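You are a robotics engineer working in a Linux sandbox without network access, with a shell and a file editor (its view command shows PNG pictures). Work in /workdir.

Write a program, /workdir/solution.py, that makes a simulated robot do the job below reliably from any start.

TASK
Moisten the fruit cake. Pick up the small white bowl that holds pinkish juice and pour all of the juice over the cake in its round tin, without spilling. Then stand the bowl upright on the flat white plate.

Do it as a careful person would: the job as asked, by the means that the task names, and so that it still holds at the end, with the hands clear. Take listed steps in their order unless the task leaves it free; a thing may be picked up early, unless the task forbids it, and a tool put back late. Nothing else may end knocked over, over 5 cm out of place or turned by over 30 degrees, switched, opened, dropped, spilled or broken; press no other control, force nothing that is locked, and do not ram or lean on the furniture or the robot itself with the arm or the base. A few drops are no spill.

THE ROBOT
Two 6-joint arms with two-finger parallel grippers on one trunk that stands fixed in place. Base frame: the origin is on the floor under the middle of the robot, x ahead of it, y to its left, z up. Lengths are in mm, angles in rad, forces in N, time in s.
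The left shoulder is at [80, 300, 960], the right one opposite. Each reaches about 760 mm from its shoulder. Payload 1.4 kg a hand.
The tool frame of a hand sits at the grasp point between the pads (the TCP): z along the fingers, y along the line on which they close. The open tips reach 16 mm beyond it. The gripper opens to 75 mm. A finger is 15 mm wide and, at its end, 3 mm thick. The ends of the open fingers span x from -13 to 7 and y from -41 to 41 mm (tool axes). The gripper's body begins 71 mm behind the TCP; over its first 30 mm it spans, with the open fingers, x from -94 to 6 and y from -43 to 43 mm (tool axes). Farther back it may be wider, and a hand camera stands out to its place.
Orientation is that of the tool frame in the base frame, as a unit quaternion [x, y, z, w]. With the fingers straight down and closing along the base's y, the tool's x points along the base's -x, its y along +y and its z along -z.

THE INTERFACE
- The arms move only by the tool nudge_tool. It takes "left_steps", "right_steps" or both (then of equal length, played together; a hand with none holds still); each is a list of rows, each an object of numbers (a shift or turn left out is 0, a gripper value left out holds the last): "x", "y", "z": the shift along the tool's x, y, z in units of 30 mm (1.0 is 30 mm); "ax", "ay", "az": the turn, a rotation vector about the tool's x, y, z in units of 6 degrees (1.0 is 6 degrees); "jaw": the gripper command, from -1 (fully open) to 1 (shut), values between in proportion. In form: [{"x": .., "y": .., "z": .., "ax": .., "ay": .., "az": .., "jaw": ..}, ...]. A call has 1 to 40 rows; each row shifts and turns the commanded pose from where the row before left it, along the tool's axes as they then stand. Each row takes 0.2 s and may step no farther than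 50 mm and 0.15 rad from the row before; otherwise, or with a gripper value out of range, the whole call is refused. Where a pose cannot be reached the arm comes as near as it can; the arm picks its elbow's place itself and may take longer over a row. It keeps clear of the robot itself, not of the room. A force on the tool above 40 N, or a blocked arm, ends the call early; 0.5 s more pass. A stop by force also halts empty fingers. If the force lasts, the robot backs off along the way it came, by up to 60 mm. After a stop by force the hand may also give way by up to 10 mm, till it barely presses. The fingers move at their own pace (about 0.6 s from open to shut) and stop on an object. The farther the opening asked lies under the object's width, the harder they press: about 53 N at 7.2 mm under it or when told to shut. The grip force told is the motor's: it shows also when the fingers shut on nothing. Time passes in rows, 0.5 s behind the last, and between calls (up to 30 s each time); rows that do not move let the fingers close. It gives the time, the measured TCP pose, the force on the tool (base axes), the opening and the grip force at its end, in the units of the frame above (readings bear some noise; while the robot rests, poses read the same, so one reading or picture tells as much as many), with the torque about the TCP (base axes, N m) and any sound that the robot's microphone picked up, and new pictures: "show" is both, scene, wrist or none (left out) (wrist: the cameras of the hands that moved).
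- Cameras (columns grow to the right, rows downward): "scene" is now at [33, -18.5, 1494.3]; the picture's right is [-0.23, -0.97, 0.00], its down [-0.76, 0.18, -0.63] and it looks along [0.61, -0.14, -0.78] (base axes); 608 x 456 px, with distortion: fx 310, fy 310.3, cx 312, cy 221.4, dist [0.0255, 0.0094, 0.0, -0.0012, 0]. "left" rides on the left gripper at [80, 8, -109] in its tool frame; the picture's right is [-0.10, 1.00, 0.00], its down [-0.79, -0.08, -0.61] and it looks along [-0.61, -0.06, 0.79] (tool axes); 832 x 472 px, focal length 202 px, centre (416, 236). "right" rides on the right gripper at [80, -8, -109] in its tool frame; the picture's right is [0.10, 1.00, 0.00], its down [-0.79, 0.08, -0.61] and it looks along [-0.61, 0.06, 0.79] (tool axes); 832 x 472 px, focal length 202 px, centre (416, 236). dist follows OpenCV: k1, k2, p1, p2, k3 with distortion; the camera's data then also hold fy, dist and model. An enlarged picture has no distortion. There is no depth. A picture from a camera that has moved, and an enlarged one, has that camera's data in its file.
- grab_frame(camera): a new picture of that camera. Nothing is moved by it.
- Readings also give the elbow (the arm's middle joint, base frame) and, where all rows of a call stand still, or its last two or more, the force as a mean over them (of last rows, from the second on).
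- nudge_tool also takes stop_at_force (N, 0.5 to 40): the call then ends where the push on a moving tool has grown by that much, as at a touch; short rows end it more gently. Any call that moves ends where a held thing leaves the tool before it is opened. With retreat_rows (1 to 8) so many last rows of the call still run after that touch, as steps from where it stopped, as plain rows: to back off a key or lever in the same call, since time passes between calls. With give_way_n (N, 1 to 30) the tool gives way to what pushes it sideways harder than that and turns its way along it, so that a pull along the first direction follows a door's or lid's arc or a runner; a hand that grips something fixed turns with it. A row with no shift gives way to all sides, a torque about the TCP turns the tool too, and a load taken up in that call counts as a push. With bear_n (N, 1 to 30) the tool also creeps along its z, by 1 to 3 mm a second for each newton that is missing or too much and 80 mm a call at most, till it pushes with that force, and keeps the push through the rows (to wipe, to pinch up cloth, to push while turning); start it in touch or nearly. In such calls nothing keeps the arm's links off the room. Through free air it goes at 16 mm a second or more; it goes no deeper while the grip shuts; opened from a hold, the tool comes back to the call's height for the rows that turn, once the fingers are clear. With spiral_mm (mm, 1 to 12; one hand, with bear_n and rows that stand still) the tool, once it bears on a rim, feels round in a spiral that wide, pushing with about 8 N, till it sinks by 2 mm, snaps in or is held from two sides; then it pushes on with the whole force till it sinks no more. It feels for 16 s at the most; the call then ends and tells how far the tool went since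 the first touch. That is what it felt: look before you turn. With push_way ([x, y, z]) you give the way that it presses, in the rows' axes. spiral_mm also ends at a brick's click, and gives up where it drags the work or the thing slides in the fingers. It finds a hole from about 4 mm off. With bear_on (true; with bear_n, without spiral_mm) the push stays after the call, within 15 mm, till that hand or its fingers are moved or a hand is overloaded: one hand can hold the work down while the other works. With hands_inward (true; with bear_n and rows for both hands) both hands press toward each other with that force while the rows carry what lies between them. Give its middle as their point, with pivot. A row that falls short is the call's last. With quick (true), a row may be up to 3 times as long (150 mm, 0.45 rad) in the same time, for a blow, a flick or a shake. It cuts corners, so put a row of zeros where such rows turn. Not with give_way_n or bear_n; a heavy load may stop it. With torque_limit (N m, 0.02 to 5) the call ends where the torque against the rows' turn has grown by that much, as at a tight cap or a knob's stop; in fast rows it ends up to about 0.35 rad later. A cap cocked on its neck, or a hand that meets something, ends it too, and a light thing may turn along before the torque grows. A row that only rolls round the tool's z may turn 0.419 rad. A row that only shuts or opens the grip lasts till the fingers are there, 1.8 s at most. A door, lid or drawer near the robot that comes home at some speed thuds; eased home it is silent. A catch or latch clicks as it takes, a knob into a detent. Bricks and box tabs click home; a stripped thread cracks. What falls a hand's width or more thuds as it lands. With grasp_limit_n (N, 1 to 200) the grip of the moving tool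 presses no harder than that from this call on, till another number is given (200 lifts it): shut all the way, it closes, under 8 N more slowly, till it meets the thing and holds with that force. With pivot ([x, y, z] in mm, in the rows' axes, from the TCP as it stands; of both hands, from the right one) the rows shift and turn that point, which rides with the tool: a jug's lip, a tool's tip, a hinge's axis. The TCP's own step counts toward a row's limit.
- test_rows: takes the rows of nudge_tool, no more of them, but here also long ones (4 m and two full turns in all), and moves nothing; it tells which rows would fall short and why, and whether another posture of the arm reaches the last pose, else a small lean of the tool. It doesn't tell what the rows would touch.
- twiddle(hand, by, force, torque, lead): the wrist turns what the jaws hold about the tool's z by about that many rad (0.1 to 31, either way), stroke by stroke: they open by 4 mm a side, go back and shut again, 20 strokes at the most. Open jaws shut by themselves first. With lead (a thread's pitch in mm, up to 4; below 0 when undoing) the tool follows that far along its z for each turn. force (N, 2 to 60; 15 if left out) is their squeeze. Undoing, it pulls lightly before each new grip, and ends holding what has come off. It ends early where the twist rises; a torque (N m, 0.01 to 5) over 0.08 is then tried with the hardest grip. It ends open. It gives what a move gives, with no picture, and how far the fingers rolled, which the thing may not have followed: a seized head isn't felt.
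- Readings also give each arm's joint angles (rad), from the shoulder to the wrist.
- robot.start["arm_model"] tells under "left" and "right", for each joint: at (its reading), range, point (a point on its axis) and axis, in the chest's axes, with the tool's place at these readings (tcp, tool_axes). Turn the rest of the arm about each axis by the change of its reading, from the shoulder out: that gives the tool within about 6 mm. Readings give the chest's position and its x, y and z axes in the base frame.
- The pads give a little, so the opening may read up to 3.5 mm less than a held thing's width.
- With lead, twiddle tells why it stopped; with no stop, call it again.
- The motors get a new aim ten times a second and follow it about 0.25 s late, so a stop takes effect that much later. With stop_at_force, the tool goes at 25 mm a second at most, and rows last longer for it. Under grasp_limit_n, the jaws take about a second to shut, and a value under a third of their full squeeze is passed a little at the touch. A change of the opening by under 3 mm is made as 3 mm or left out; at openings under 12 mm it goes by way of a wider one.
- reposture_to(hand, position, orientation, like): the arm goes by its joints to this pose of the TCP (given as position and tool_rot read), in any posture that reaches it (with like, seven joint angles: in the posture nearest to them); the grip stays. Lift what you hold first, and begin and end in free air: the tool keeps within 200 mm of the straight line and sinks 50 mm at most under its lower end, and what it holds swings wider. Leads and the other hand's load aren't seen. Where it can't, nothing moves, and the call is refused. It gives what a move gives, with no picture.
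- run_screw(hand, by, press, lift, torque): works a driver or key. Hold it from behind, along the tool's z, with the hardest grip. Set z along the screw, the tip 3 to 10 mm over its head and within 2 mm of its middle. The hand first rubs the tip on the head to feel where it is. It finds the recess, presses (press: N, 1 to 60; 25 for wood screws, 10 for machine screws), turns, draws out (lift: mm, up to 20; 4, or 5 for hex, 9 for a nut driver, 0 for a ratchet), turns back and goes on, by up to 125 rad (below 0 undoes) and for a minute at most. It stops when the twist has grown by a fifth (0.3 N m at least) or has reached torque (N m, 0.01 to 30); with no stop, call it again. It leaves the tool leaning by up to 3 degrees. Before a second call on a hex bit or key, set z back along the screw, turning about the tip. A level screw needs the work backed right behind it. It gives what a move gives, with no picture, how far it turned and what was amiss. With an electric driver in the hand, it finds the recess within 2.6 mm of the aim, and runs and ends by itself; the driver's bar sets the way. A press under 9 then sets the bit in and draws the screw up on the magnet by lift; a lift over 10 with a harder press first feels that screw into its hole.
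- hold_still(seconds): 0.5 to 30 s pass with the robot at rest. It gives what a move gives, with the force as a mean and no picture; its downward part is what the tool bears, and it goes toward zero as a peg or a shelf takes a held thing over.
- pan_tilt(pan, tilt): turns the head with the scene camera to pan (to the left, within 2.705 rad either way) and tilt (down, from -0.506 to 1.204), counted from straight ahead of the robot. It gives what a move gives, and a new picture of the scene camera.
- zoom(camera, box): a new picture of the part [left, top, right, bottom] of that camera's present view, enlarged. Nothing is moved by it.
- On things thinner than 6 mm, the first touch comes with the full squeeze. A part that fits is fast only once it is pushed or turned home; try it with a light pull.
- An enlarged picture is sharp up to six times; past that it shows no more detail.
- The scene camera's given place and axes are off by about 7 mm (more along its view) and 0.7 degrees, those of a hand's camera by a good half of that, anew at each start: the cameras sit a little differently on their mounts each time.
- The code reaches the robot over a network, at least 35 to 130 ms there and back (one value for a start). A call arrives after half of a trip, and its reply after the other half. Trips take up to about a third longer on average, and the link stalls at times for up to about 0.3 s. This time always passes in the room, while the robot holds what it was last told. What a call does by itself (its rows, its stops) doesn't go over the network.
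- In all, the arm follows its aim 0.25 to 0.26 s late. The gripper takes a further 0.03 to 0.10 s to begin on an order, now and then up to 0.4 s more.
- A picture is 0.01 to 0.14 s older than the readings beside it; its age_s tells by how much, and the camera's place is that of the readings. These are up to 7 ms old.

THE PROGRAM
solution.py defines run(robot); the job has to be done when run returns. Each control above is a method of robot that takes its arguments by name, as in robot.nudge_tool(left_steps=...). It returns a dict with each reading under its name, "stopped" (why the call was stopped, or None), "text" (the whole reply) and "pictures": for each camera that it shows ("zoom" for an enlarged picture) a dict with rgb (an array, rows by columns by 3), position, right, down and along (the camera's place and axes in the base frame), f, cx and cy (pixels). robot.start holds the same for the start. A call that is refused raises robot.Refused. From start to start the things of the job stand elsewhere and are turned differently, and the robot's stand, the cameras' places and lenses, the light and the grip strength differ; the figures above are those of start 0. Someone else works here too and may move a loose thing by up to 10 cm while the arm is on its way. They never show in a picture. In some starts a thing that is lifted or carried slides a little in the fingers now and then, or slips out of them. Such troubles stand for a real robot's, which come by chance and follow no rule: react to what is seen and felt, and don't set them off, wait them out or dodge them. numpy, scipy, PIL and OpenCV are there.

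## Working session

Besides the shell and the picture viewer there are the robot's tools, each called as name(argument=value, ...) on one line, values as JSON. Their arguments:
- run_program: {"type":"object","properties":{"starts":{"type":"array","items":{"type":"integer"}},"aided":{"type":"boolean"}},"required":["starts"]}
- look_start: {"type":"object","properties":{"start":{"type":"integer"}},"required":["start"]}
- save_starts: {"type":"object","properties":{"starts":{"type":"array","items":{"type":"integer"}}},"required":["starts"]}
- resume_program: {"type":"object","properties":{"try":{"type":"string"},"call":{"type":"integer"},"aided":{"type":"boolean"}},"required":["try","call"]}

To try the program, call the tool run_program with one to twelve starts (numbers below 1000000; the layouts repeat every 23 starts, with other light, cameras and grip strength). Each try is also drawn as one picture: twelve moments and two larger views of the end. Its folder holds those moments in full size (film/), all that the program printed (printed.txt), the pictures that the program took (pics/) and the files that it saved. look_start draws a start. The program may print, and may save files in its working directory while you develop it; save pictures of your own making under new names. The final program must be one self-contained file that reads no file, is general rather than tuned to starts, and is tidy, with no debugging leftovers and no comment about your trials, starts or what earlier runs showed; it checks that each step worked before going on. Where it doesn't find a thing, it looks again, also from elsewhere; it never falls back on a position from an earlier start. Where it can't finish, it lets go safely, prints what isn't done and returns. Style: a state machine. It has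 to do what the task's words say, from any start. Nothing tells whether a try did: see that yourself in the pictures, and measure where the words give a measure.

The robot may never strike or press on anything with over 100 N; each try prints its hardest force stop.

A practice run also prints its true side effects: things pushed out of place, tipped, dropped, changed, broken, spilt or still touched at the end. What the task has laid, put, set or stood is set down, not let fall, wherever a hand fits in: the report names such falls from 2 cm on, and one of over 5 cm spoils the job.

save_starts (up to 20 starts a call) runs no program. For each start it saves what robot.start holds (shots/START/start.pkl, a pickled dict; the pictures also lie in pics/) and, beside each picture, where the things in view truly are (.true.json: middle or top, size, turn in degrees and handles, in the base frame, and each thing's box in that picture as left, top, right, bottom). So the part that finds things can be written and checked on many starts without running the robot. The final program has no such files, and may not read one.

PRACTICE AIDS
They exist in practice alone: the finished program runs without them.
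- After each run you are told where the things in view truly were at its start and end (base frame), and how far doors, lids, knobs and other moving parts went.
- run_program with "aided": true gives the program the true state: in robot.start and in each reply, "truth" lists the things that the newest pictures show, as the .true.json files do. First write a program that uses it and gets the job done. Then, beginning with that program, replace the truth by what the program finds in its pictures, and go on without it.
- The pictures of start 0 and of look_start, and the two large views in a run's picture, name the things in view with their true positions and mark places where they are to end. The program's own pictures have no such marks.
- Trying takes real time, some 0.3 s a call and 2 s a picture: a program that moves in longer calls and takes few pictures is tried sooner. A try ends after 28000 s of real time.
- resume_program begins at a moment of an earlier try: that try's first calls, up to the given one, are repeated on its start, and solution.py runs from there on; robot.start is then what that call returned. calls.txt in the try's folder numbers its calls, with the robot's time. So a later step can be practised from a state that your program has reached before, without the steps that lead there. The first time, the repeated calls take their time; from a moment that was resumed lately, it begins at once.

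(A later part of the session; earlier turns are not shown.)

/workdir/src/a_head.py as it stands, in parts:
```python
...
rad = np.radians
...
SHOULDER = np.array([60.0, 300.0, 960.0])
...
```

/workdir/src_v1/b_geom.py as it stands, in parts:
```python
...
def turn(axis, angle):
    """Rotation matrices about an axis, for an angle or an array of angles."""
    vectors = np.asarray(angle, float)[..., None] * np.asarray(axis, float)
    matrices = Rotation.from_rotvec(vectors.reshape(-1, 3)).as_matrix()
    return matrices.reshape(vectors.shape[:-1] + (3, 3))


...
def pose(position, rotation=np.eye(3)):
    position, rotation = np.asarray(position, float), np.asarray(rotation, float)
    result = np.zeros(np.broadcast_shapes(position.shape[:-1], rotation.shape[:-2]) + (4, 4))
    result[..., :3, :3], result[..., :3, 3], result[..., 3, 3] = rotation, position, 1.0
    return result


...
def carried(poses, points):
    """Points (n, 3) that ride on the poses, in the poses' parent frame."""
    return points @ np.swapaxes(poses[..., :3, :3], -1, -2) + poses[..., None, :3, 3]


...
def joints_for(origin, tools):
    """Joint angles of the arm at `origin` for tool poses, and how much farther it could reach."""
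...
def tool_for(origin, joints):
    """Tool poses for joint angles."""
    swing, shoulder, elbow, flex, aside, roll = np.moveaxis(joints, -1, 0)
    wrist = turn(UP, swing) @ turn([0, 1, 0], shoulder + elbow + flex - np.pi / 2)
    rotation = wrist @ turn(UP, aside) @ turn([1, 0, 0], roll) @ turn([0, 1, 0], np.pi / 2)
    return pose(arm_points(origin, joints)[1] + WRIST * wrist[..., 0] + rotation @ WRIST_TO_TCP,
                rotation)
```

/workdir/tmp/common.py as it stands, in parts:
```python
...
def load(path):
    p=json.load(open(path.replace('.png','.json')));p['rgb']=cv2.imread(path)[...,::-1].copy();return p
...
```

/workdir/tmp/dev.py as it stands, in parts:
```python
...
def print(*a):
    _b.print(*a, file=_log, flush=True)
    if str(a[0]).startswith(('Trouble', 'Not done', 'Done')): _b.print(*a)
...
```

```bash
cd /workdir && cat src/f_job.py; cat tmp/dev.py
```

```text
# ---------------------------------------------------------------- the job

HEAD_POSES = ((0.0, 0.85), (0.35, 0.8), (-0.35, 0.8), (0.0, 1.05))
STEPS_BACK = ((0.0, 70.0), (50.0, 110.0), (100.0, 150.0))
LEAST_WIDTH, BEAD_WIDTH, MOST_WIDTH = 1.5, 2.0, 16.0
SOME_JUICE = 0.04
MOST_VISITS, MOST_TROUBLES = 10, 3


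class Job:
    """The state machine. A state is a method that gives the next state, or None at the end."""

    def __init__(self, robot):
        self.robot = robot
        self.arms = [Arm(robot, "left", 1.0), Arm(robot, "right", -1.0)]
        self.scene_shift = np.zeros(3)  # from where the head sees things to where a hand does
        self.layout = self.plan = self.pouring = self.rest = None
        self.held = None  # the tool in the bowl's frame, while the bowl is in the hand
        self.first_width = None  # the opening of the fresh grip
        self.left_at = None  # where the bowl's rim was when it last left the hand
        self.poured = self.placed = self.stood_still = self.quitting = False
        self.visits, self.troubles = Counter(), Counter()

    def run(self):
        state = self.survey
        while state:
            self.visits[state] += 1
            if self.visits[state] > MOST_VISITS or self.troubles[state] >= MOST_TROUBLES:
                state = self.give_up
            try:
                state = state()
            except (Trouble, self.robot.Refused) as trouble:
                print(f"Trouble in {state.__name__}: {trouble}")
                self.troubles[state] += 1
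                state = self.recover
        if not self.poured:
            print("Not done: the juice has not been poured over the cake.")
        if not self.placed:
            print("Not done: the bowl does not stand upright on the plate.")
        if self.poured and self.placed:
            print("Done: the juice is on the cake and the bowl stands on the plate.")

    # ---- states

    def survey(self):
        """Park the arms, find the things and see what is left to do."""
        for arm in self.arms:
            arm.take_posture(PARKED)
            arm.gauge_camera()
        if self.quitting:
            return None
        former = self.layout
        self.layout, juice = self.find_things()
        self.stood_still = former is not None and apart(former.bowl, self.layout.bowl) < 10.0
        self.poured = self.poured and not juice
        self.placed = (tilt_of(self.layout.axis) < rad(8)
                       and apart(self.layout.bowl, self.layout.plate) < WELL_RADIUS - 22.0)
        return None if self.poured and self.placed else self.approach

    def approach(self):
        """Choose hand and grip, and find the bowl with that hand's camera."""
        first = self.plan = self.first_plan()
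        self.sight_bowl()
        self.plan = best_plan([self.arm], self.layout, self.poured, first)
        if not self.plan:
            self.plan = first
            raise Trouble(f"the {self.arm.name} hand does not reach the bowl")
        if norm(rotation_vector(inv(first.tool(self.layout)) @ self.plan.tool(self.layout))) > 0.5:
            self.sight_bowl()
        return self.take

    def take(self):
        """Come down over the bowl's wall and pinch it."""
        arm, plan, layout = self.arm, self.plan, self.layout
        arm.go(plan.tool(layout, [100.0, 80.0, 60.0]), CAREFUL, 4.0, plan.opening)
        if not still_there(arm.look(), layout.bowl, layout.axis, BOWL_RIM, 0.4):
            raise Trouble("the bowl is not under the hand")
        if arm.go(plan.tool(layout, np.linspace(50.0, 0.0, 6)), GENTLE, 2.0) > 9.0:
            raise Trouble("the hand did not get to the bowl's wall")
        arm.set_jaws(0.0, grasp_limit_n=60.0)
        self.placed, self.held, self.first_width = False, plan.grip, arm.opening
        self.check_hold()
        return self.lift

    def lift(self):
        """Raise the bowl to where it passes over everything."""
        bowls = climb(self.arm, self.held, self.bowl, self.layout)
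        self.arm.go(bowls[:4] @ self.held, GENTLE, 8.0)
        self.check_hold()
        self.arm.go(bowls[min(4, len(bowls) - 1):] @ self.held, CAREFUL, 6.0)
        self.check_hold()
        if self.bowl[2, 3] < CARRY_HEIGHT - 25.0:
            raise Trouble("the bowl did not come up")
        if self.quitting:
            return self.carry_to_counter
        if self.poured:
            return self.carry_to_plate
        return self.carry_to_cake if self.plan.pours else self.carry_to_counter

    def carry_to_cake(self):
        """Bring the bowl over the cake, and make sure that the tin is still under it."""
        cost, self.pouring = best_pour(self.arm, self.held, self.layout)
        if cost >= BARRED:
            return self.carry_to_counter
        self.carry(pour_bowls(*self.pouring, 0.0))
        still_there(self.look_past_bowl(), self.layout.tin, UP, TIN_RIM, 0.35)  # DEV
        if still_there(self.scene(*HEAD_POSES[0]), self.layout.tin, UP, TIN_RIM, 0.35):
            return self.pour
        return self.seek_tin

    def seek_tin(self):
        """Take the bowl out of the way and find the tin anew."""
        former = self.layout.tin
        for up, back in STEPS_BACK[1:]:
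            self.step_back(self.bowl, up, back)
            for view in (self.scene(*HEAD_POSES[0]), self.look_past_bowl()):
                ring = find_tin(view, former + disc(130.0, 13.0), 0.0, 0.03)
                if ring:
                    self.layout.tin = view.at_height(ring.middle, TIN_TOP)
                    return self.carry_to_cake if apart(self.layout.tin, former) > 15.0 else self.pour
        raise Trouble("the tin could not be found")

    def pour(self):
        """Tip the bowl slowly past the vertical, let it drain and right it."""
        bowls = pour_bowls(*self.pouring, np.linspace(0.0, POUR_TILT, 21))
        self.carry(bowls[0])
        self.arm.follow(bowls @ self.held, GENTLE)
        self.robot.hold_still(seconds=2.5)
        self.check_hold()
        self.poured = tilt_of(self.bowl[:3, 2]) > rad(80)
        self.arm.go(bowls[::-1] @ self.held, 1.5 * CAREFUL, 8.0)
        self.check_hold()
        return self.inspect if self.poured else self.carry_to_cake

    def inspect(self):
        """Show the bowl to the head's camera, and pour again if juice is left."""
        scene = self.scene(*HEAD_POSES[0])
        showing = best_showing(self.arm, self.held, self.bowl, self.layout, scene.position)
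        if showing is None or self.visits[self.inspect] > 2:
            return self.carry_to_plate
        self.carry(showing)
        close = self.zoom(scene, self.bowl[:3, 3], 100.0)
        ring = seek_ring(close, self.bowl[:3, 3], BOWL_RIM, 36.0, 0.0, 0.08, self.bowl[:3, 2])
        self.poured = ring.support < 0.5 or juice_share(close, ring) < SOME_JUICE
        return self.carry_to_plate if self.poured else self.carry_to_cake

    def carry_to_plate(self):
        """Bring the bowl over the plate, and find the plate with the hand's camera."""
        cost, self.rest = best_on_plate(self.arm, self.held, self.layout)
        if cost >= BARRED:
            return self.carry_to_counter
        above = climb(self.arm, self.held, self.rest, self.layout)[-1]
        for up, back in STEPS_BACK:
            self.step_back(above, up, back)
            ring = seek_ring(self.look_past_bowl(), self.layout.plate, PLATE_RIM, 120.0, 6.0, 0.03)
            if ring.support > 0.8:
                self.layout.plate = np.r_[ring.middle[:2], PLATE_TOP]
                cost, self.rest = best_on_plate(self.arm, self.held, self.layout)
                return self.set_down if cost < BARRED else self.carry_to_counter
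        raise Trouble("the plate could not be found")

    def carry_to_counter(self):
        """Choose a bare spot of the counter to stand the bowl on."""
        spot = relay_spot(self.layout)
        cost, self.rest = best_standing(self.arm, self.held, spot, self.layout)
        if cost >= BARRED and self.layout.bowl_on_counter:
            self.rest = self.layout.bowls(self.plan.yaw)
        return self.set_down

    def set_down(self):
        """Lower the bowl until it is felt to stand."""
        arm, layout = self.arm, self.layout
        way = climb(arm, self.held, self.rest, layout)[::-1]
        self.carry(way[0])
        arm.go(way[:-5] @ self.held, CAREFUL, 4.0)
        if (apart(self.rest[:3, 3], layout.plate) < WELL_RADIUS and not self.troubles[self.set_down]
                and not still_there(self.look_past_bowl(), layout.plate, UP, PLATE_RIM, 0.5)):
            raise Trouble("the plate is not under the bowl")
        self.check_hold()
        arm.go(way[-5:-2] @ self.held, GENTLE, 3.0)
        self.check_hold()
        heights = []
        for above in np.arange(12.0, -50.0, -4.0):
            arm.follow(shifted(self.rest, above * UP) @ self.held, CREEP)
            heights.append(self.bowl[2, 3] - self.rest[2, 3])
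            steps = 3 if heights[-1] < 7.0 else 8
            if len(heights) > steps and heights[-1 - steps] - heights[-1] < 1.1 * steps:
                return self.let_go
        raise Trouble("the bowl met nothing to stand on")

    def let_go(self):
        """Open the hand and draw it up, clear of the bowl's wall."""
        if self.held is not None:
            self.left_at, self.held = self.bowl[:3, 3], None
        self.arm.set_jaws(max(self.arm.opening, GRIP_OPENING))
        if self.arm.opening < GRIP_OPENING - 10.0:
            raise Trouble("the hand did not open")
        heights = np.linspace(10.0, 70.0, 7)
        self.arm.follow(drawn_back(self.arm.tool, heights, 0.3 * heights), GENTLE)
        return self.survey

    def recover(self):
        """Go on from a safe state after a step has failed."""
        if self.held is not None:
            return self.lift if self.holds_wall() else self.let_go
        near_bowl = self.plan and norm(self.arm.tool[:3, 3] - self.layout.bowl) < 90.0
        return self.let_go if near_bowl else self.survey

    def give_up(self):
        """Stand the bowl down, let go and park; where even that fails, stop."""
        if self.quitting:
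            return None
        self.quitting = True
        self.visits.clear()
        self.troubles.clear()
        return self.recover

    # ---- holding and carrying

    @property
    def arm(self):
        return self.plan.arm

    @property
    def bowl(self):
        return self.arm.tool @ inv(self.held)

    def first_plan(self):
        """A plan for the bowl as the head saw it; the hand may find it somewhat nearer."""
        layout = self.layout
        for nearer in (0.0, 20.0, 40.0):
            bowl = layout.bowl - nearer * unit(layout.bowl * LEVEL)
            plan = best_plan(self.arms, replace(layout, bowl=bowl), self.poured)
            if plan:
                return plan
        raise Trouble("no hand reaches the bowl")

    def holds_wall(self):
        return LEAST_WIDTH < self.arm.opening < MOST_WIDTH

    def check_hold(self):
        """Make sure that the bowl is in the hand. The grip narrows as the curved wall slides out."""
        if not self.holds_wall():
            raise Trouble("the bowl's wall is not between the fingers")
        share = (self.first_width - self.arm.opening) / max(self.first_width - BEAD_WIDTH, 1.0)
        self.held = slid(self.plan.grip, np.clip(share, 0.0, 1.0))

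    def carry(self, bowl):
        """Take the bowl to this pose, and make up for a slide on the way."""
        self.arm.follow(sweep(self.arm, self.bowl, bowl)[1:] @ self.held,
                        1.5 * CAREFUL if self.poured else CAREFUL)
        self.check_hold()
        self.arm.settle(bowl @ self.held, 7.0)

    def step_back(self, bowl, up, back):
        tool = drawn_back(bowl @ self.held, up, back)
        self.carry(reachable_near(self.arm, tool, self.layout, BOWL_WALL) @ inv(self.held))

    # ---- looking

    def scene(self, pan, tilt):
        picture = self.robot.pan_tilt(pan=pan, tilt=tilt)["pictures"]["scene"]
        return View(picture, "scene", pose(self.scene_shift))

    def zoom(self, view, point, radius):
        """An enlarged view round a point, made to show rims."""
        reply = self.robot.zoom(camera=view.camera, box=view.box(point, radius))
        close = View(reply["pictures"]["zoom"], view.camera, view.correction)
        close.keep_ridges(2.2 * BOWL_WALL * close.scale(point))
        return close

    def look_past_bowl(self):
        view = self.arm.look()
        view.ignore(carried(self.bowl, BOWL_POINTS))
        return view

    def overviews(self):
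        """Views of the counter: with the head turned several ways, then from each hand."""
        for pan, tilt in HEAD_POSES:
            yield self.scene(pan, tilt)
        for arm in self.arms:
            arm.take_posture(OVERLOOKING)
            try:
                yield arm.look()
            finally:
                arm.take_posture(PARKED)

    def find_things(self):
        """The layout, and whether the bowl holds juice."""
        tin = plate = bowl = None
        with closing(self.overviews()) as views:
            for view in views:
                ring = find_tin(view, work_area(TIN_TOP, 12.0), 0.0, 0.02) if tin is None else None
                tin = view.at_height(ring.middle, TIN_TOP) if ring else tin
                plate = find_plate(view) if plate is None else plate
                bowl = bowl or self.find_bowl(view, tin, plate)
                if bowl and tin is not None and plate is not None:
                    ring, juice = bowl
                    clutter = find_clutter(view, ring.middle, tin, plate)
                    return Layout(ring.middle, ring.normal, tin, plate, clutter), juice
        found = {"bowl": bowl, "tin": tin, "plate": plate}
        raise Trouble("not found: " + ", ".join(name for name in found if found[name] is None))

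    def find_bowl(self, view, tin, plate):
        """The bowl's rim and whether it holds juice, or None."""
        handled = self.left_at is not None
        for guess in [self.left_at] * handled + bowl_guesses(view, 3):
            close = self.zoom(view, guess, 100.0)
            ring = seek_ring(close, guess, BOWL_RIM, 36.0, 0.0, 0.03)
            juice = juice_share(close, ring) > SOME_JUICE
            middle = standing_rim(close, ring, tin, plate)
            if (ring.support > 0.7 and tilt_of(ring.normal) < rad(6) and (juice or handled)
                    and abs(ring.middle[2] - middle[2]) < 30.0 and white_wall(close, ring) > 0.6):
                return Ring(middle, UP, ring.support), juice
        return self.find_tilted_bowl(view) if handled and view.camera == "scene" else None

    def find_tilted_bowl(self, view):
        """As find_bowl. Two tilts look alike in one view, so the hand's view decides."""
        below = np.r_[self.left_at[:2], TIN_TOP]
        close = self.zoom(view, below, 180.0)
        rings = seek_tilted_rings(close, below, BOWL_RIM, 130.0, TIN_TOP + np.array([-24, 4, 32]))
        rings = [ring for ring in rings if white_wall(close, ring) > 0.5]
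        if not rings:
            return None
        self.arm.take_posture(OVERLOOKING, rings[0].middle)
        near = self.arm.look()
        pairs = [(ring, seek_ring(near, ring.middle, BOWL_RIM, 30.0, 18.0, 0.08, ring.normal))
                 for ring in rings]
        self.arm.take_posture(PARKED)
        ring, seen = max(pairs, key=lambda two: two[1].support - norm(two[0].normal - two[1].normal))
        return (seen, juice_share(close, ring) > SOME_JUICE) if seen.support > 0.6 else None

    def sight_bowl(self):
        """Find the bowl from above. Standing on the counter, it also shows the arm's errors."""
        arm, layout = self.arm, self.layout
        arm.follow(self.plan.overlook(layout), BRISK, self.plan.opening)
        ring = seek_ring(arm.look(), layout.bowl, BOWL_RIM, 70.0, 48.0, 0.1, layout.axis)
        middle = ring.middle if ring.support > 0.75 else None
        if middle is not None and layout.bowl_on_counter:
            middle = arm.learn_from(ring, layout.bowl)
        if middle is None or (apart(middle, layout.bowl) > 33.0 and not self.stood_still):
            raise Trouble("the bowl is not where it was seen")
        if layout.bowl_on_counter:
            self.scene_shift = self.scene_shift + middle - layout.bowl
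            self.layout = layout.moved(middle - layout.bowl)
        else:
            self.layout = replace(layout, bowl=middle, axis=ring.normal)


def run(robot):
    Job(robot).run()


# ======================================================= development logging only
import time as _time, functools as _ft, pickle as _pk
import builtins as _b
_log = open('log.txt', 'w')
def print(*a):
    _b.print(*a, file=_log, flush=True)
    if str(a[0]).startswith(('Trouble', 'Not done', 'Done')): _b.print(*a)
np.set_printoptions(precision=1, suppress=True, linewidth=220)
_S = {'n': 0, 'pics': 0, 'job': None, 'true': {}, 'views': []}
def _deg(T): return np.degrees(rotation_vector(T))
class _Proxy:
    def __init__(s, r): s._r = r; s.start = r.start; s.Refused = r.Refused; s._truth(r.start)
    def _truth(s, r):
        for t in r.get('truth', []) or []:
            p = np.array(t.get('centre', t.get('top')), float); old = _S['true'].get(t['name'])
            if t['name'] == 'small bowl':
                j = _S['job']; o = ''
                if j and j.held is not None: o = f"| est {carried(j.bowl, np.array([[0,0,-23.]]))[0]} tilt {np.degrees(tilt_of(j.bowl[:3,2])):.0f}"
                if old is None or norm(old - p) > .5 or o: print('        TRUE bowl', p, 'tilt', t.get('tilt'), o)
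            elif old is None:
                if t['name'] in ('cake tin', 'side plate'): print('        TRUE', t['name'], p)
            elif norm(old - p) > 2 and t['name'] in ('cake tin', 'side plate'): print('        TRUE MOVED', t['name'], old, '->', p)
            _S['true'][t['name']] = p
    def __getattr__(s, name):
        def call(**kw):
            r = getattr(s._r, name)(**kw); _S['n'] += 1; _S['last'] = r; _S['pics'] += len(r.get('pictures') or {})
            if 'time' in r:
                _S.setdefault('raw', []).append(dict(n=_S['n'], **{k: v for k, v in r.items() if k not in ('pictures', 'text')})); _pk.dump(_S['raw'], open('raw.pkl', 'wb'))
            if name != 'nudge_tool': print(f"    #{_S['n']} {name} {kw if name != 'reposture_to' else (np.array(kw['position']), np.array(r[kw['hand'] + '_position']), r['stopped'])} t={r.get('time')}")
            if name != 'nudge_tool': s._truth(r)
            return r
        return call
_send = Arm.send
def _logsend(self, commands, opening=None, **o):
    c0 = joints_for(self.origin, commands[-2] if len(commands) > 1 else self.command)[0]
    try: return _send(self, commands, opening, **o)
    finally:
        r = _S['last']; q = joints_for(self.origin, commands[-1])[0]; m, spare = joints_for(self.origin, self.reading)
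        print(f"    #{_S['n']} {self.name[0]} {len(commands):2d}r t={r['time']} at {self.tool[:3,3]} cmderr {(self.reading - commands[-1])[:3,3]} dq {np.degrees(m - q)} bias {np.degrees(self.bias)} spare {spare:.0f} w {self.opening} F {norm(r[self.name+'_ft_force']):.0f}", r['stopped'] or '', r.get('sound', ''))
        self.robot._truth(r)
        extra = [k for k in r if k not in self.robot.start and 'stop' not in k and 'joints allow' not in k and 'mean force' not in k]
        if extra: print('       extra', {k: r[k] for k in extra})
Arm.send = _logsend
def _wrap(name, fmt):
    f = globals()[name]
    def g(*a, **k):
        t = _time.process_time(); r = f(*a, **k)
        print(f"      {name}: {fmt(r, *a)} ({_time.process_time() - t:.1f}s)"); return r
    globals()[name] = g
def _keep(kind, view, **d):
    _S['views'].append(dict(kind=kind, n=_S['n'], camera=view.camera, correction=view.correction, pos=carried(inv(view.correction), view.position[None])[0], along=view.axes[2] @ view.correction[:3,:3], f=view.focal[0], k=_S['pics'], **d))
    _pk.dump(_S['views'], open('views.pkl', 'wb')); return ''
_wrap('seek_ring', lambda r, v, m, rim, *a: f"R{rim.radius:.0f} {r.middle} off {r.middle - m} tilt {np.degrees(r.normal[:2])} sup {r.support:.2f}" + _keep('ring', v, middle=r.middle, normal=r.normal, radius=rim.radius, guess=m, args=a, clear=np.packbits(v.clear > .5)))
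_wrap('mount_error', lambda r, v, T, o: f"{r}" + _keep('mount', v, tool=T, opening=o, found=r))
_wrap('find_plate', lambda r, *a: r)
_wrap('juice_share', lambda r, v, ring: f"{r:.3f} wall {white_wall(v, ring):.2f}")
def _still(r, v, m, n, rim, least):
    g = fit_ring(v, m, rim, (5.0, 0.015), max(4.0, 5.0 * v.scale(m)), n)
    return f"{r} R{rim.radius:.0f} off {g.middle - m} flat {v.at_height(g.middle, m[2]) - m} sup {g.support:.2f}" + _keep('still', v, middle=g.middle, normal=g.normal, radius=rim.radius, guess=m, clear=np.packbits(v.clear > .5))
_wrap('still_there', _still)
_wrap('seek_tilted_rings', lambda rs, v, *a: [f"{r.middle} n {np.degrees(r.normal[:2])} sup {r.support:.2f}" for r in rs])
_wrap('best_plan', lambda p, *a: p and f"{p.arm.name} finger {p.finger} lean {np.degrees(p.lean):.0f} skew {np.degrees(p.skew):.0f} yaw {np.degrees(p.yaw):.0f} pours {p.pours} cost {p.cost:.2f}")
_wrap('best_showing', lambda b, *a: None if b is None else f"{b[:3,3]} tilt {np.degrees(tilt_of(b[:3,2])):.0f}")
_learn = Arm.learn_from
def _loglearn(self, ring, height):
    r = _learn(self, ring, height); print('      offsets', np.degrees(self.offsets), 'middle', r, '' if r is not None else 'REJECTED'); return r
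Arm.learn_from = _loglearn
def _state(name):
    f = getattr(Job, name)
    @_ft.wraps(f)
    def g(self):
        print('==', name); return f(self)
    setattr(Job, name, g)
for _n in 'survey approach take lift carry_to_cake seek_tin pour inspect carry_to_plate carry_to_counter set_down let_go recover give_up'.split(): _state(_n)
def run(robot):
    j = _S['job'] = Job(_Proxy(robot)); j.run()
```

```bash
cd /workdir && ls runs | tail -40 && cat tmp/lg.sh tmp/common.py && cat tmp/cal6.py | head -80 && python3 - <<'E'
import pickle
r=pickle.load(open('runs/014_start19/raw.pkl','rb'))
print(len(r)); print(r[12])
E
```

```text
003_start0
004_start0
005_start0
006_start0
007_start0
007_start1
008_start0
009_start0
009_start1
009_start2
009_start3
009_start4
009_start5
010_start10
010_start11
010_start12
010_start13
010_start14
010_start15
010_start16
010_start17
010_start6
010_start7
010_start8
010_start9
011_start17
012_start14
012_start18
013_start12
013_start14
013_start17
013_start19
013_start20
013_start21
013_start22
013_start9
014_start12
014_start19
014_start20
014_start4
#!/bin/sh
# lg.sh run [from] [to] : compact log
f=/workdir/runs/$1/log.txt; [ -f $f ] || f=/workdir/runs/$1/printed.txt
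python3 - "$f" "${2:-0}" "${3:-9999}" <<'P'
import sys,re
n=0;out=[]
for l in open(sys.argv[1]):
    m=re.match(r'\s+#(\d+)',l)
    if m: n=int(m.group(1))
    if not int(sys.argv[2])<=n<=int(sys.argv[3]): continue
    l=re.sub(r' dq \[.*?\] bias \[.*?\]','',l.rstrip()); l=re.sub(r' cmderr \[.*?\]','',l); l=re.sub(r' \(\d+\.\ds\)','',l)
    l=re.sub(r'\s+',' ',l).replace('[ ','[').replace('. ',' ').replace('.]',']').replace('TRUE bowl','T')
    if l.startswith(' T [') and out: out[-1]+=' ||'+l
    else: out.append(l)
print('\n'.join(out))
P
import json,time,pickle,sys,glob,os
exec(''.join(open(n).read() for n in sorted(glob.glob('/workdir/src/[a-f]_*.py'))))
np.set_printoptions(precision=1,suppress=True,linewidth=200)
def load(path):
    p=json.load(open(path.replace('.png','.json')));p['rgb']=cv2.imread(path)[...,::-1].copy();return p
def V(p,c=np.eye(4)): return View(load(p) if isinstance(p,str) else p,'x',c)
def truth(i): return {t['name']:np.array(t.get('centre',t.get('top'))) for t in json.load(open(f'/workdir/shots/{i}/pics/000_scene.true.json'))['things']}
def start(i): return pickle.load(open(f'/workdir/shots/{i}/start.pkl','rb'))
def tool_of(p,side=-1):
    A=np.array([p[k] for k in('right','down','along')]).T
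    s=-side
    c=np.array([[0.10*s,1.00,0.0],[-0.79,0.08*s,-0.61],[-0.61,0.06*s,0.79]]).T
    u,_,vt=np.linalg.svd(c);c=u@vt
    R=A@c.T
    return pose(np.array(p['position'])-R@[80,8*side,-109],R)
def draw(v,pts,box=None,k=3,gamma=.7,col=((0,255,0),(255,0,0),(0,255,255),(255,0,255))):
    x0,y0,x1,y1=box or (0,0,*map(int,v.size))
    im=cv2.resize((255*(np.clip(v.rgb,0,255)/255)**gamma)[y0:y1,x0:x1].astype(np.uint8),None,fx=k,fy=k,interpolation=cv2.INTER_CUBIC)
    for P,c in zip(pts,col):
        for p in np.clip(P,-1e4,1e4): cv2.circle(im,(int(round((p[0]-x0+.5)*k-.5)),int(round((p[1]-y0+.5)*k-.5))),1,c,-1)
    return im
def save(ims,cols,name='/workdir/tmp/o.png'):
    h=max(i.shape[0] for i in ims);w=max(i.shape[1] for i in ims);o=np.zeros((h*((len(ims)+cols-1)//cols),w*cols,3),np.uint8)
    for k,i in enumerate(ims): o[h*(k//cols):h*(k//cols)+i.shape[0],w*(k%cols):w*(k%cols)+i.shape[1]]=i
    cv2.imwrite(name,o[...,::-1])
class FakeRobot:
    def __init__(s,i): s.start=start(i)
def views(run):
    """records of views.pkl with .view attached (matched to pics in order)"""
    d=f'/workdir/runs/{run}'
    vs=pickle.load(open(d+'/views.pkl','rb'))
    pics=[p for p in sorted(glob.glob(d+'/pics/*.png')) if not os.path.basename(p).startswith('000')]
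    js=[json.load(open(p.replace('.png','.json'))) for p in pics]
    for v in vs:
        if 'pos' in v:
            k=int(np.argmin([norm(np.array(j['position'])-v['pos'])+abs(j['f']-v['f'])+norm(np.array(j['along'])-v['along'])*100+(1e-6*abs(i-v['k'])) for i,j in enumerate(js)]))
            v['pic']=pics[k]
    return vs,pics
exec(open('/workdir/tmp/common.py').read())
from scipy.optimize import minimize
D=pickle.load(open('/workdir/tmp/obs2.pkl','rb'))
def res(side,x,p):
    origin=SHOULDER*[1,side,1];q=joints_for(origin,x['R'])[0]
    T=pose(p[12:15],turn(rad(p[15:18]),1.))@tool_for(origin,q+rad(p[:6]))@pose(p[6:9],turn(rad(p[9:12]),1.))
    m=carried(T,(x['mid']+x['mount'])[None])[0];n=T[:3,:3]@x['nor']
    return np.r_[m-x['true']-[0,0,2.3*(x['r']>60)],np.degrees(n[:2])-[0,-.8*(x['r']>60)]]
G={}
for run,obs in D.items():
    for side in (1,-1):
        o=[x for x in obs if x['side']==side and x['r']<110 and x['sup']>=0.97]
        o=[x for x in o if x['r']<60][:1]+[x for x in o if x['r']>60][:1]
        G.setdefault((run.split('start')[1],side),[]).extend(o)
data=[]
for (k,side),o in G.items():
    if not o: continue
    y=np.concatenate([res(side,x,np.zeros(18)) for x in o])
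    J=np.array([(np.concatenate([res(side,x,e) for x in o])-np.concatenate([res(side,x,-e) for x in o]))/2 for e in np.eye(18)]).T
    data.append((y,J,len(o)))
print(len(data))
def build(h,tool,base):
    sj=np.exp(h[:6]);mu=np.zeros(18);mu[1:4]=h[6:9]
    A=np.zeros((18,18));A[:6,:6]=np.diag(sj);A[6:9,6:9]=np.eye(3)*np.exp(h[9])
    pv=np.array([h[12]*30,0,h[13]*30])
    for k in range(3):
        s=np.exp(h[10+(k==2)]) if tool else .35
        e=np.eye(3)[k]*s;A[9:12,9+k]=e;A[6:9,9+k]=-np.cross(rad(e),pv if tool else [80,0,-109])
    if base: A[12:15,12:15]=np.eye(3)*np.exp(h[17]);A[15:18,15:18]=np.eye(3)*np.exp(h[18])
    return mu,A@A.T
def nll(h,tool,base):
    mu,S=build(h,tool,base);t=0
    for y,J,n in data:
        C=J@S@J.T+np.diag(np.tile(np.exp(2*h[[14,14,15,16,16]]),n));r=y+J@mu
        t+=.5*r@np.linalg.solve(C,r)+.5*np.linalg.slogdet(C)[1]
    return t+.02*(h**2).sum()
np.set_printoptions(precision=2)
for tool,base in ((0,0),(1,0),(1,1)):
    f=minimize(nll,np.zeros(19),args=(tool,base));h=f.x
    print(tool,base,'nll %.1f'%f.fun,'sj',np.exp(h[:6]),'mu',h[6:9],'shift',np.exp(h[9]).round(1),'toolrot',np.exp(h[10:12]),'pivot',h[12:14]*30,'noise',np.exp(h[14:17]),'base',np.exp(h[17:]))
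53
{'n': 14, 'stopped': None, 'time': 30.8, 'left_position': [268.7, 562.4, 1159.4], 'left_tool_rot': [-0.347, 0.729, 0.258, 0.531], 'left_ft_force': [1.9, 0.5, 0.4], 'left_wrist_torque': [-0.06, 0.02, -0.03], 'left_gripper_width': 74.9, 'left_gripper_force': 0.2, 'left_joint angles': [-0.899, -0.543, 0.0, 1.995, 0.428, 1.567, -0.009], 'left_elbow': [-12.0, 209.1, 1185.9], 'right_position': [593.3, 97.8, 964.7], 'right_tool_rot': [-0.475, 0.703, 0.041, 0.527], 'right_ft_force': [-3.2, -2.4, -0.1], 'right_wrist_torque': [-0.06, 0.05, -0.01], 'right_gripper_width': 43.9, 'right_gripper_force': 0.0, 'right_joint angles': [0.674, 0.836, 0.0, 1.101, 0.089, 1.573, -0.517], 'right_elbow': [229.1, -165.0, 1136.9], "right joints allow a turn about the tool's z of": [2.618, -1.571], 'chest position': [-0.1, 0.1, 960.0], 'chest axes': [[1.0, 0.0, 0.0], [0.0, 1.0, 0.0], [0.0, 0.0, 1.0]], 'head pan, tilt': [-0.002, 0.852], 'truth': [{'name': 'small bowl', 'centre': [637.0, 58.0, 925.0], 'size': [108.0, 106.0, 49.0], 'yaw': 6.0, 'tilt': 0, 'foot_top_z': [900.0, 949.0]}, {'name': 'cake tin', 'centre': [594.0, -201.0, 937.0], 'size': [242.0, 242.0, 75.0], 'yaw': -118.0, 'tilt': 0, 'foot_top_z': [900.0, 975.0]}, {'name': 'plate', 'top': [398.0, 183.0, 906.0], 'size': [117.0, 117.0], 'yaw': 152.0}, {'name': 'pastry brush', 'centre': [662.0, 155.0, 906.0], 'size': [206.0, 36.0, 11.0], 'yaw': 4.0, 'tilt': 0, 'foot_top_z': [900.0, 911.0], 'handles': [[623.0, 152.0, 905.0]]}, {'name': 'glace cherry', 'centre': [809.0, 139.0, 916.0], 'size': [18.0, 18.0, 16.0], 'yaw': 60.0, 'tilt': 0, 'foot_top_z': [908.0, 923.0]}, {'name': 'glace cherry', 'centre': [817.0, 158.0, 916.0], 'size': [18.0, 18.0, 16.0], 'yaw': 10.0, 'tilt': 0, 'foot_top_z': [908.0, 923.0]}, {'name': 'cherry dish', 'centre': [822.0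, 145.0, 915.0], 'size': [85.0, 83.0, 30.0], 'yaw': -90.0, 'tilt': 0, 'foot_top_z': [900.0, 930.0]}, {'name': 'glace cherry', 'centre': [828.0, 132.0, 916.0], 'size': [18.0, 18.0, 16.0], 'yaw': -90.0, 'tilt': 0, 'foot_top_z': [908.0, 923.0]}, {'name': 'side plate', 'centre': [398.0, 183.0, 910.0], 'size': [200.0, 197.0, 20.0], 'yaw': 152.0, 'tilt': 0, 'foot_top_z': [900.0, 920.0]}, {'name': 'glace cherry', 'centre': [835.0, 150.0, 916.0], 'size': [18.0, 18.0, 16.0], 'yaw': -40.0, 'tilt': 0, 'foot_top_z': [908.0, 923.0]}, {'name': 'almond dish', 'centre': [815.0, 260.0, 915.0], 'size': [85.0, 83.0, 30.0], 'yaw': -90.0, 'tilt': 0, 'foot_top_z': [900.0, 930.0]}, {'name': 'fruit cake', 'centre': [595.0, -201.0, 930.0], 'corners': [[684.0, -135.0, 943.0], [527.0, -111.0, 943.0], [504.0, -267.0, 943.0], [661.0, -291.0, 943.0]], 'top_z': 965.0}, {'name': 'teaspoon', 'centre': [430.0, 449.0, 906.0], 'size': [138.0, 28.0, 13.0], 'yaw': -90.0, 'tilt': 1, 'foot_top_z': [898.0, 914.0], 'handles': [[430.0, 475.0, 906.0]]}, {'name': 'sugar pot', 'centre': [928.0, 135.0, 923.0], 'size': [90.0, 88.0, 46.0], 'yaw': -90.0, 'tilt': 0, 'foot_top_z': [900.0, 946.0]}, {'name': 'raisin pot', 'centre': [925.0, 255.0, 923.0], 'size': [90.0, 88.0, 46.0], 'yaw': -90.0, 'tilt': 0, 'foot_top_z': [900.0, 946.0]}, {'name': 'top drawer', 'centre': [532.0, 450.0, 779.0], 'handles': [[287.0, 450.0, 797.0]], 'moves': 'slides', 'axis': [-1.0, 0.0, 0.0], 'now': 0.0, 'shut_open': [0.0, 475.0]}]}
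```

```bash
cd /workdir && tmp/lg.sh 013_start14 | cut -c1-230 | head -120
```

```text
 T [747 37 925] tilt 0
 TRUE cake tin [587 -247 937]
 TRUE side plate [508 228 910]
== survey
 #1 l 16r t=3.8 at [254.4 301.6 1053.8] spare 131 w 75.0 F 4
 #2 l 14r t=7.2 at [267.4 562.1 1161.1] spare 185 w 75.0 F 1
 #3 l 1r t=7.9 at [267.3 562.1 1161.1] spare 185 w 75.0 F 2
 mount_error: [-1.8 -0.3 -1.5]
 #4 r 16r t=11.8 at [254.3 -300 1055 ] spare 130 w 75.0 F 2
 #5 r 14r t=15.2 at [268.2 -562.2 1161.4] spare 184 w 75.0 F 2
 #6 r 1r t=16.0 at [268.2 -562.2 1161.4] spare 184 w 75.0 F 2
 mount_error: [-1.7 -1.8 2.8]
 #7 pan_tilt {'pan': 0.0, 'tilt': 0.85} t=17.2
 seek_ring: R118 [597 -245.4 958.9] off [1 2.6 -16.1] tilt [0.1 -0.7] sup 1.00
 find_plate: [510.4 231.9 920 ]
 #8 zoom {'camera': 'scene', 'box': [252, 129, 344, 198]} t=None
 seek_ring: R52 [756.7 39.8 937.5] off [13.8 -0.2 -11.3] tilt [0.5 -0.6] sup 1.00
 juice_share: 0.254 wall 1.00
== approach
 best_plan: left finger 1 lean 57 skew 14 yaw 205 pours False cost 9.87
 #9 l 20r t=24.8 at [582.8 71 1045 ] spare 20 w 50.0 F 14
 #10 l 1r t=25.6 at [582.8 70.9 1045 ] spare 20 w 50.0 F 7
 seek_ring: R52 [745.8 52.5 916.3] off [1.9 13.5 -31.2] tilt [5.7 -1.6] sup 1.00
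 offsets [-0.3 0.3 -0.6 -5.3 0.5 0.9] middle [773.5 37.9 947.5]
 best_plan: None
Trouble in approach: the left hand does not reach the bowl
== recover
== survey
 #11 l 20r t=31.1 at [274 570.9 1186.8] spare 184 w 75.0 F 3
 #12 pan_tilt {'pan': 0.0, 'tilt': 0.85} t=32.1
 seek_ring: R118 [626.4 -246.3 959.2] off [-5.6 1.7 -15.8] tilt [0.1 -0.6] sup 1.00
 find_plate: [540.1 230.8 920 ]
 #13 zoom {'camera': 'scene', 'box': [252, 129, 344, 198]} t=None
 seek_ring: R52 [786.3 38.6 937.5] off [12.9 -0.1 -10.7] tilt [0.6 -0.6] sup 1.00
 juice_share: 0.254 wall 1.00
== approach
 best_plan: None
 best_plan: left finger 1 lean 60 skew 14 yaw 205 pours False cost 12.56
 #15 reposture_to (array([582.3, 95.4, 978.4]), array([586.9, 94.7, 996.3]), None) t=41.4
 #15 l 21r t=41.4 at [605.9 85.1 1006.7] spare -0 w 50.0 F 3
 #16 l 1r t=42.1 at [605.7 84.5 1006.8] spare -0 w 50.0 F 2
 seek_ring: R52 [769.8 41 933.5] off [-3.7 3 -14 ] tilt [1.9 -1.2] sup 0.97
 offsets [-0.1 0.1 -1.2 -6.3 0.3 0.6] middle [776.4 40.1 947.5]
 best_plan: None
Trouble in approach: the left hand does not reach the bowl
== recover
== survey
 #17 l 8r t=45.4 at [581.4 96.8 1027.7] spare 1 w 50.0 F 3
 #19 reposture_to (array([265.4, 560.5, 1134.5]), array([264.2, 559.6, 1119.1]), None) t=51.3
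 #19 l 20r t=51.3 at [272.5 571.4 1151.7] spare 204 w 75.0 F 6
 #20 pan_tilt {'pan': 0.0, 'tilt': 0.85} t=52.3
 seek_ring: R118 [629.5 -244.4 958.9] off [-2.5 3.6 -16.1] tilt [0.1 -0.6] sup 1.00
 find_plate: [543 232.9 920 ]
 #21 zoom {'camera': 'scene', 'box': [252, 129, 345, 198]} t=None
 seek_ring: R52 [789.3 40.8 937.4] off [14.8 0 -12.3] tilt [0.5 -0.6] sup 1.00
 juice_share: 0.254 wall 1.00
== approach
 best_plan: None
 best_plan: left finger 1 lean 60 skew 14 yaw 205 pours False cost 12.91
 #23 reposture_to (array([580.2, 99.3, 966.9]), array([576.7, 101.7, 959.1]), None) t=61.4
 #23 l 20r t=61.4 at [602.1 90.9 975.1] spare 1 w 50.0 F 5
 #24 l 1r t=62.1 at [604.6 90.1 972.7] spare -0 w 50.0 F 6
 seek_ring: R52 [780.2 78.5 916.5] off [3.9 38.5 -31 ] tilt [5.9 -2.9] sup 0.76
 offsets [-0.1 0.1 -1.2 -6.3 0.3 0.6] middle None REJECTED
Trouble in approach: the bowl is not where it was seen
== recover
== survey
 #25 l 10r t=65.7 at [553.5 112.2 1027 ] spare 1 w 50.0 F 0
 #27 reposture_to (array([266.8, 563.3, 1144.7]), array([265.9, 562.7, 1135.8]), None) t=71.4
 #27 l 19r t=71.4 at [273.4 573.5 1169 ] spare 197 w 75.0 F 6
 #28 pan_tilt {'pan': 0.0, 'tilt': 0.85} t=72.4
 seek_ring: R118 [629.4 -244.3 959 ] off [-2.6 3.7 -16 ] tilt [0.1 -0.6] sup 1.00
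 find_plate: [543 232.9 920 ]
 #29 zoom {'camera': 'scene', 'box': [252, 129, 345, 198]} t=None
 seek_ring: R52 [789.3 40.8 937.3] off [14.7 0 -12.2] tilt [0.5 -0.6] sup 1.00
 juice_share: 0.253 wall 1.00
== give_up
== recover
== survey
Not done: the juice has not been poured over the cake.
Not done: the bowl does not stand upright on the plate.
```

```bash
cd /workdir && cat > tmp/cal7.py <<'E'
exec(open('/workdir/tmp/common.py').read())
from scipy.optimize import minimize
D=pickle.load(open('/workdir/tmp/obs2.pkl','rb'))
def res(side,x,p):
    origin=SHOULDER*[1,side,1];q=joints_for(origin,x['R'])[0]
    T=tool_for(origin,q+rad(p[:6]))@pose(p[6:9],turn(rad(p[9:12]),1.))
    m=carried(T,(x['mid']+x['mount'])[None])[0];n=T[:3,:3]@x['nor']
    return np.r_[m-x['true']-[0,0,2.3*(x['r']>60)],np.degrees(n[:2])-[0,-.8*(x['r']>60)]]
G={}
for run,obs in D.items():
    for side in (1,-1):
        o=[x for x in obs if x['side']==side and x['r']<110 and x['sup']>=0.97]
        o=[x for x in o if x['r']<60][:1]+[x for x in o if x['r']>60][:1]
        G.setdefault((run.split('start')[1],side),[]).extend(o)
data=[]
for (k,side),o in G.items():
    if not o: continue
    y=np.concatenate([res(side,x,np.zeros(12)) for x in o])
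    J=np.array([(np.concatenate([res(side,x,e) for x in o])-np.concatenate([res(side,x,-e) for x in o]))/2 for e in np.eye(12)]).T
    data.append((y,J,len(o),k,side))
print(len(data),[d[2] for d in data])
ti=np.tril_indices(3)
def build(h,full):
    mu=np.zeros(12);mu[1:4]=h[12:15]
    A=np.zeros((12,12))
    for idx,p in (([1,2,3],h[:6]),([0,4,5],h[6:12])):
        L=np.zeros((3,3));L[ti]=p
        if not full: L=np.diag(np.diag(L))
        A[np.ix_(idx,idx)]=L
    A[6:9,6:9]=np.eye(3)*np.exp(h[15])
    for k in range(3):
        e=np.eye(3)[k]*.35;A[9:12,9+k]=e;A[6:9,9+k]=-np.cross(rad(e),[80,0,-109])
    return mu,A@A.T
def nll(h,full):
    mu,S=build(h,full);t=0
    for y,J,n,*_ in data:
        C=J@S@J.T+np.diag(np.tile(np.exp(2*h[[16,16,17,18,18]]),n));r=y+J@mu
        t+=.5*r@np.linalg.solve(C,r)+.5*np.linalg.slogdet(C)[1]
    return t+.01*(h**2).sum()
np.set_printoptions(precision=2)
for full in (0,1):
    h0=np.zeros(19);h0[[0,2,5,6,8,11]]=1
    f=minimize(nll,h0,args=(full,));h=f.x;mu,S=build(h,full)
    sd=np.sqrt(np.diag(S))[:6]
    print(full,'nll %.1f'%f.fun,'sd',sd,'mu',mu[:6],'shift',np.exp(h[15]),'noise',np.exp(h[16:]))
    print(S[:6,:6]/np.outer(sd,sd))
    print(np.linalg.eigh(S[1:4,1:4]))
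E
python3 tmp/cal7.py
```

```text
25 [2, 2, 1, 2, 2, 2, 2, 2, 2, 3, 2, 2, 1, 1, 2, 2, 1, 2, 1, 2, 3, 2, 1, 2, 2]
0 nll 364.6 sd [0.55 0.57 1.55 0.   0.92 2.05] mu [ 0.   -0.06  0.99 -0.27  0.    0.  ] shift 1.7233785702948408 noise [2.13 1.13 1.18]
[[1. 0. 0. 0. 0. 0.]
 [0. 1. 0. 0. 0. 0.]
 [0. 0. 1. 0. 0. 0.]
 [0. 0. 0. 1. 0. 0.]
 [0. 0. 0. 0. 1. 0.]
 [0. 0. 0. 0. 0. 1.]]
EighResult(eigenvalues=array([0.  , 0.32, 2.39]), eigenvectors=array([[0., 1., 0.],
       [0., 0., 1.],
       [1., 0., 0.]]))
1 nll 320.3 sd [0.86 1.91 2.17 3.15 1.27 2.18] mu [ 0.   -0.76  2.42 -1.45  0.    0.  ] shift 2.505085547287573 noise [2.72 2.38 0.27]
[[ 1.    0.    0.    0.   -0.67 -0.01]
 [ 0.    1.   -0.99  1.    0.    0.  ]
 [ 0.   -0.99  1.   -0.98  0.    0.  ]
 [ 0.    1.   -0.98  1.    0.    0.  ]
 [-0.67  0.    0.    0.    1.   -0.08]
 [-0.01  0.    0.    0.   -0.08  1.  ]]
EighResult(eigenvalues=array([-0.  ,  0.15, 18.09]), eigenvectors=array([[ 0.89, -0.08, -0.45],
       [ 0.33,  0.8 ,  0.5 ],
       [-0.32,  0.6 , -0.74]]))
```

```bash
cd /workdir && cat > tmp/cal8.py <<'E'
exec(open('/workdir/tmp/common.py').read())
np.set_printoptions(precision=1)
for run in sys.argv[1:]:
    R=pickle.load(open(f'/workdir/runs/{run}/raw.pkl','rb'))
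    print(run)
    for r in R:
        b=[t for t in r.get('truth',[]) if t['name']=='small bowl']
        for name in('left','right'):
            w=r[name+'_gripper_width']
            if 1.5<w<16 and b: print(r['n'],name,w,r[name+'_position'],b[0]['centre'],b[0]['tilt'],b[0]['yaw'],b[0]['foot_top_z'])
E
python3 tmp/cal8.py 014_start19 014_start4
```

```text
014_start19
17 right 7.3 [593.4, 98.4, 965.8] [639.0, 58.0, 926.0] 3 9.0 [897.0, 954.0]
18 right 7.3 [588.4, 95.9, 978.0] [632.0, 56.0, 937.0] 4 10.0 [907.0, 966.0]
19 right 7.3 [590.7, 97.0, 984.0] [634.0, 57.0, 942.0] 3 9.0 [913.0, 970.0]
20 right 7.3 [593.2, 98.6, 988.5] [637.0, 59.0, 946.0] 3 9.0 [918.0, 973.0]
21 right 7.3 [574.8, 83.4, 1072.6] [618.0, 47.0, 1030.0] 3 10.0 [1002.0, 1058.0]
22 right 7.3 [589.8, -84.1, 1074.5] [598.0, -134.0, 1041.0] 2 -44.0 [1013.0, 1068.0]
23 right 7.3 [589.1, -89.4, 1075.1] [597.0, -140.0, 1042.0] 3 -45.0 [1014.0, 1070.0]
24 right 7.3 [589.1, -89.4, 1074.9] [597.0, -140.0, 1042.0] 3 -45.0 [1014.0, 1070.0]
25 right 7.3 [589.1, -89.5, 1074.8] [597.0, -140.0, 1042.0] 3 -45.0 [1014.0, 1070.0]
26 right 7.3 [588.0, -90.1, 1073.7] [595.0, -141.0, 1041.0] 3 -45.0 [1013.0, 1069.0]
27 right 7.3 [591.1, -126.2, 1111.0] [593.0, -150.0, 1042.0] 47 -37.0 [970.0, 1114.0]
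28 right 7.0 [585.5, -205.1, 1144.6] [601.0, -189.0, 1076.0] 95 6.0 [998.0, 1154.0]
29 right 7.0 [585.5, -205.3, 1144.3] [601.0, -189.0, 1076.0] 95 6.0 [998.0, 1154.0]
30 right 7.3 [589.5, -94.4, 1083.0] [597.0, -148.0, 1050.0] 3 -47.0 [1023.0, 1078.0]
31 right 7.3 [588.0, -92.3, 1071.8] [596.0, -146.0, 1040.0] 4 -46.0 [1011.0, 1070.0]
32 right 7.3 [588.0, -92.3, 1071.7] [596.0, -146.0, 1040.0] 4 -46.0 [1011.0, 1070.0]
33 right 7.0 [577.4, -56.0, 1065.3] [608.0, -105.0, 1037.0] 24 -33.0 [989.0, 1084.0]
34 right 7.0 [574.8, -53.3, 1081.5] [606.0, -101.0, 1052.0] 26 -33.0 [1002.0, 1102.0]
36 right 7.0 [306.8, 143.2, 1072.9] [364.0, 118.0, 1031.0] 4 34.0 [1001.0, 1060.0]
37 right 7.0 [306.8, 143.3, 1073.0] [364.0, 118.0, 1031.0] 4 34.0 [1001.0, 1061.0]
38 right 7.0 [337.3, 206.1, 1088.5] [396.0, 183.0, 1046.0] 5 35.0 [1015.0, 1077.0]
39 right 7.0 [336.8, 209.7, 1080.3] [395.0, 186.0, 1037.0] 4 35.0 [1008.0, 1067.0]
40 right 7.0 [337.9, 212.8, 1030.5] [396.0, 188.0, 987.0] 4 35.0 [958.0, 1017.0]
41 right 7.0 [338.3, 211.9, 1025.5] [395.0, 187.0, 982.0] 4 35.0 [953.0, 1012.0]
42 right 7.0 [338.3, 211.9, 1025.4] [395.0, 187.0, 982.0] 4 35.0 [953.0, 1011.0]
43 right 7.0 [338.0, 212.5, 996.7] [395.0, 187.0, 954.0] 3 35.0 [924.0, 983.0]
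44 right 7.0 [338.6, 213.0, 987.1] [395.0, 187.0, 944.0] 3 35.0 [915.0, 973.0]
45 right 7.0 [338.4, 212.9, 982.8] [395.0, 187.0, 940.0] 3 35.0 [911.0, 969.0]
46 right 7.0 [338.2, 213.4, 979.3] [395.0, 187.0, 936.0] 3 35.0 [907.0, 965.0]
47 right 7.0 [338.7, 213.1, 976.1] [395.0, 187.0, 933.0] 3 35.0 [904.0, 962.0]
48 right 7.0 [338.9, 214.3, 974.9] [396.0, 189.0, 932.0] 4 35.0 [903.0, 961.0]
49 right 7.0 [339.9, 216.0, 975.4] [397.0, 191.0, 932.0] 4 35.0 [903.0, 962.0]
50 right 7.0 [340.2, 217.3, 974.9] [398.0, 192.0, 932.0] 4 35.0 [902.0, 962.0]
014_start4
15 right 5.6 [485.4, 8.8, 959.9] [533.0, -28.0, 926.0] 4 -85.0 [897.0, 956.0]
16 right 5.6 [480.8, 4.7, 962.5] [527.0, -33.0, 927.0] 6 -85.0 [895.0, 959.0]
17 right 5.6 [482.8, 6.2, 982.1] [529.0, -31.0, 946.0] 5 -85.0 [916.0, 976.0]
18 right 5.6 [484.0, 7.6, 989.9] [532.0, -31.0, 954.0] 4 -86.0 [925.0, 983.0]
19 right 5.6 [483.2, 5.8, 1071.4] [531.0, -31.0, 1035.0] 4 -86.0 [1007.0, 1064.0]
20 right 5.6 [554.7, -153.5, 1080.8] [550.0, -205.0, 1052.0] 1 -154.0 [1026.0, 1077.0]
21 right 5.6 [554.7, -159.2, 1064.7] [548.0, -212.0, 1039.0] 4 -156.0 [1011.0, 1067.0]
22 right 5.6 [554.8, -159.3, 1064.8] [548.0, -212.0, 1039.0] 4 -156.0 [1011.0, 1067.0]
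23 right 5.6 [554.8, -159.3, 1064.8] [548.0, -212.0, 1039.0] 3 -156.0 [1011.0, 1067.0]
24 right 5.6 [554.8, -159.8, 1065.7] [548.0, -212.0, 1039.0] 4 -156.0 [1011.0, 1067.0]
25 right 5.6 [547.6, -196.1, 1103.6] [544.0, -219.0, 1039.0] 47 -166.0 [967.0, 1110.0]
26 right 5.6 [525.0, -270.2, 1129.9] [540.0, -253.0, 1064.0] 96 162.0 [986.0, 1141.0]
27 right 5.6 [524.9, -270.3, 1129.7] [540.0, -253.0, 1063.0] 96 162.0 [986.0, 1141.0]
28 right 5.6 [555.3, -162.7, 1066.2] [549.0, -217.0, 1039.0] 3 -157.0 [1012.0, 1066.0]
29 right 5.6 [555.4, -162.6, 1066.2] [549.0, -217.0, 1039.0] 3 -157.0 [1012.0, 1066.0]
30 right 5.6 [622.5, -170.8, 1068.4] [651.0, -219.0, 1046.0] 25 -127.0 [998.0, 1095.0]
31 right 5.6 [623.1, -168.4, 1072.4] [653.0, -217.0, 1050.0] 26 -126.0 [1000.0, 1099.0]
33 right 5.6 [331.3, 121.0, 1063.0] [390.0, 101.0, 1024.0] 5 -61.0 [995.0, 1053.0]
34 right 5.6 [326.8, 120.6, 1071.8] [386.0, 100.0, 1033.0] 4 -61.0 [1004.0, 1062.0]
35 right 5.6 [326.8, 120.7, 1071.8] [386.0, 100.0, 1033.0] 4 -61.0 [1004.0, 1062.0]
36 right 5.6 [358.1, 183.0, 1085.0] [419.0, 164.0, 1045.0] 4 -60.0 [1016.0, 1075.0]
37 right 5.6 [360.6, 185.5, 1072.9] [421.0, 165.0, 1033.0] 4 -60.0 [1004.0, 1063.0]
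38 right 5.6 [362.0, 187.8, 1025.8] [423.0, 167.0, 986.0] 4 -60.0 [957.0, 1016.0]
39 right 5.6 [363.1, 187.4, 1018.3] [423.0, 166.0, 978.0] 5 -61.0 [949.0, 1008.0]
40 right 5.6 [362.3, 187.8, 1017.8] [423.0, 166.0, 978.0] 5 -61.0 [949.0, 1008.0]
41 right 5.6 [363.2, 188.6, 989.2] [423.0, 167.0, 950.0] 5 -61.0 [921.0, 979.0]
42 right 5.6 [362.5, 189.7, 981.6] [424.0, 167.0, 942.0] 5 -61.0 [913.0, 971.0]
43 right 5.6 [362.6, 189.1, 977.5] [423.0, 167.0, 938.0] 5 -61.0 [909.0, 967.0]
44 right 5.6 [362.8, 188.9, 973.7] [423.0, 167.0, 934.0] 5 -61.0 [905.0, 963.0]
45 right 5.6 [363.6, 189.5, 972.0] [424.0, 167.0, 932.0] 4 -61.0 [903.0, 962.0]
46 right 5.6 [363.4, 191.4, 971.6] [425.0, 169.0, 932.0] 4 -61.0 [903.0, 962.0]
47 right 5.6 [363.7, 191.9, 971.3] [425.0, 170.0, 932.0] 4 -61.0 [902.0, 962.0]
```

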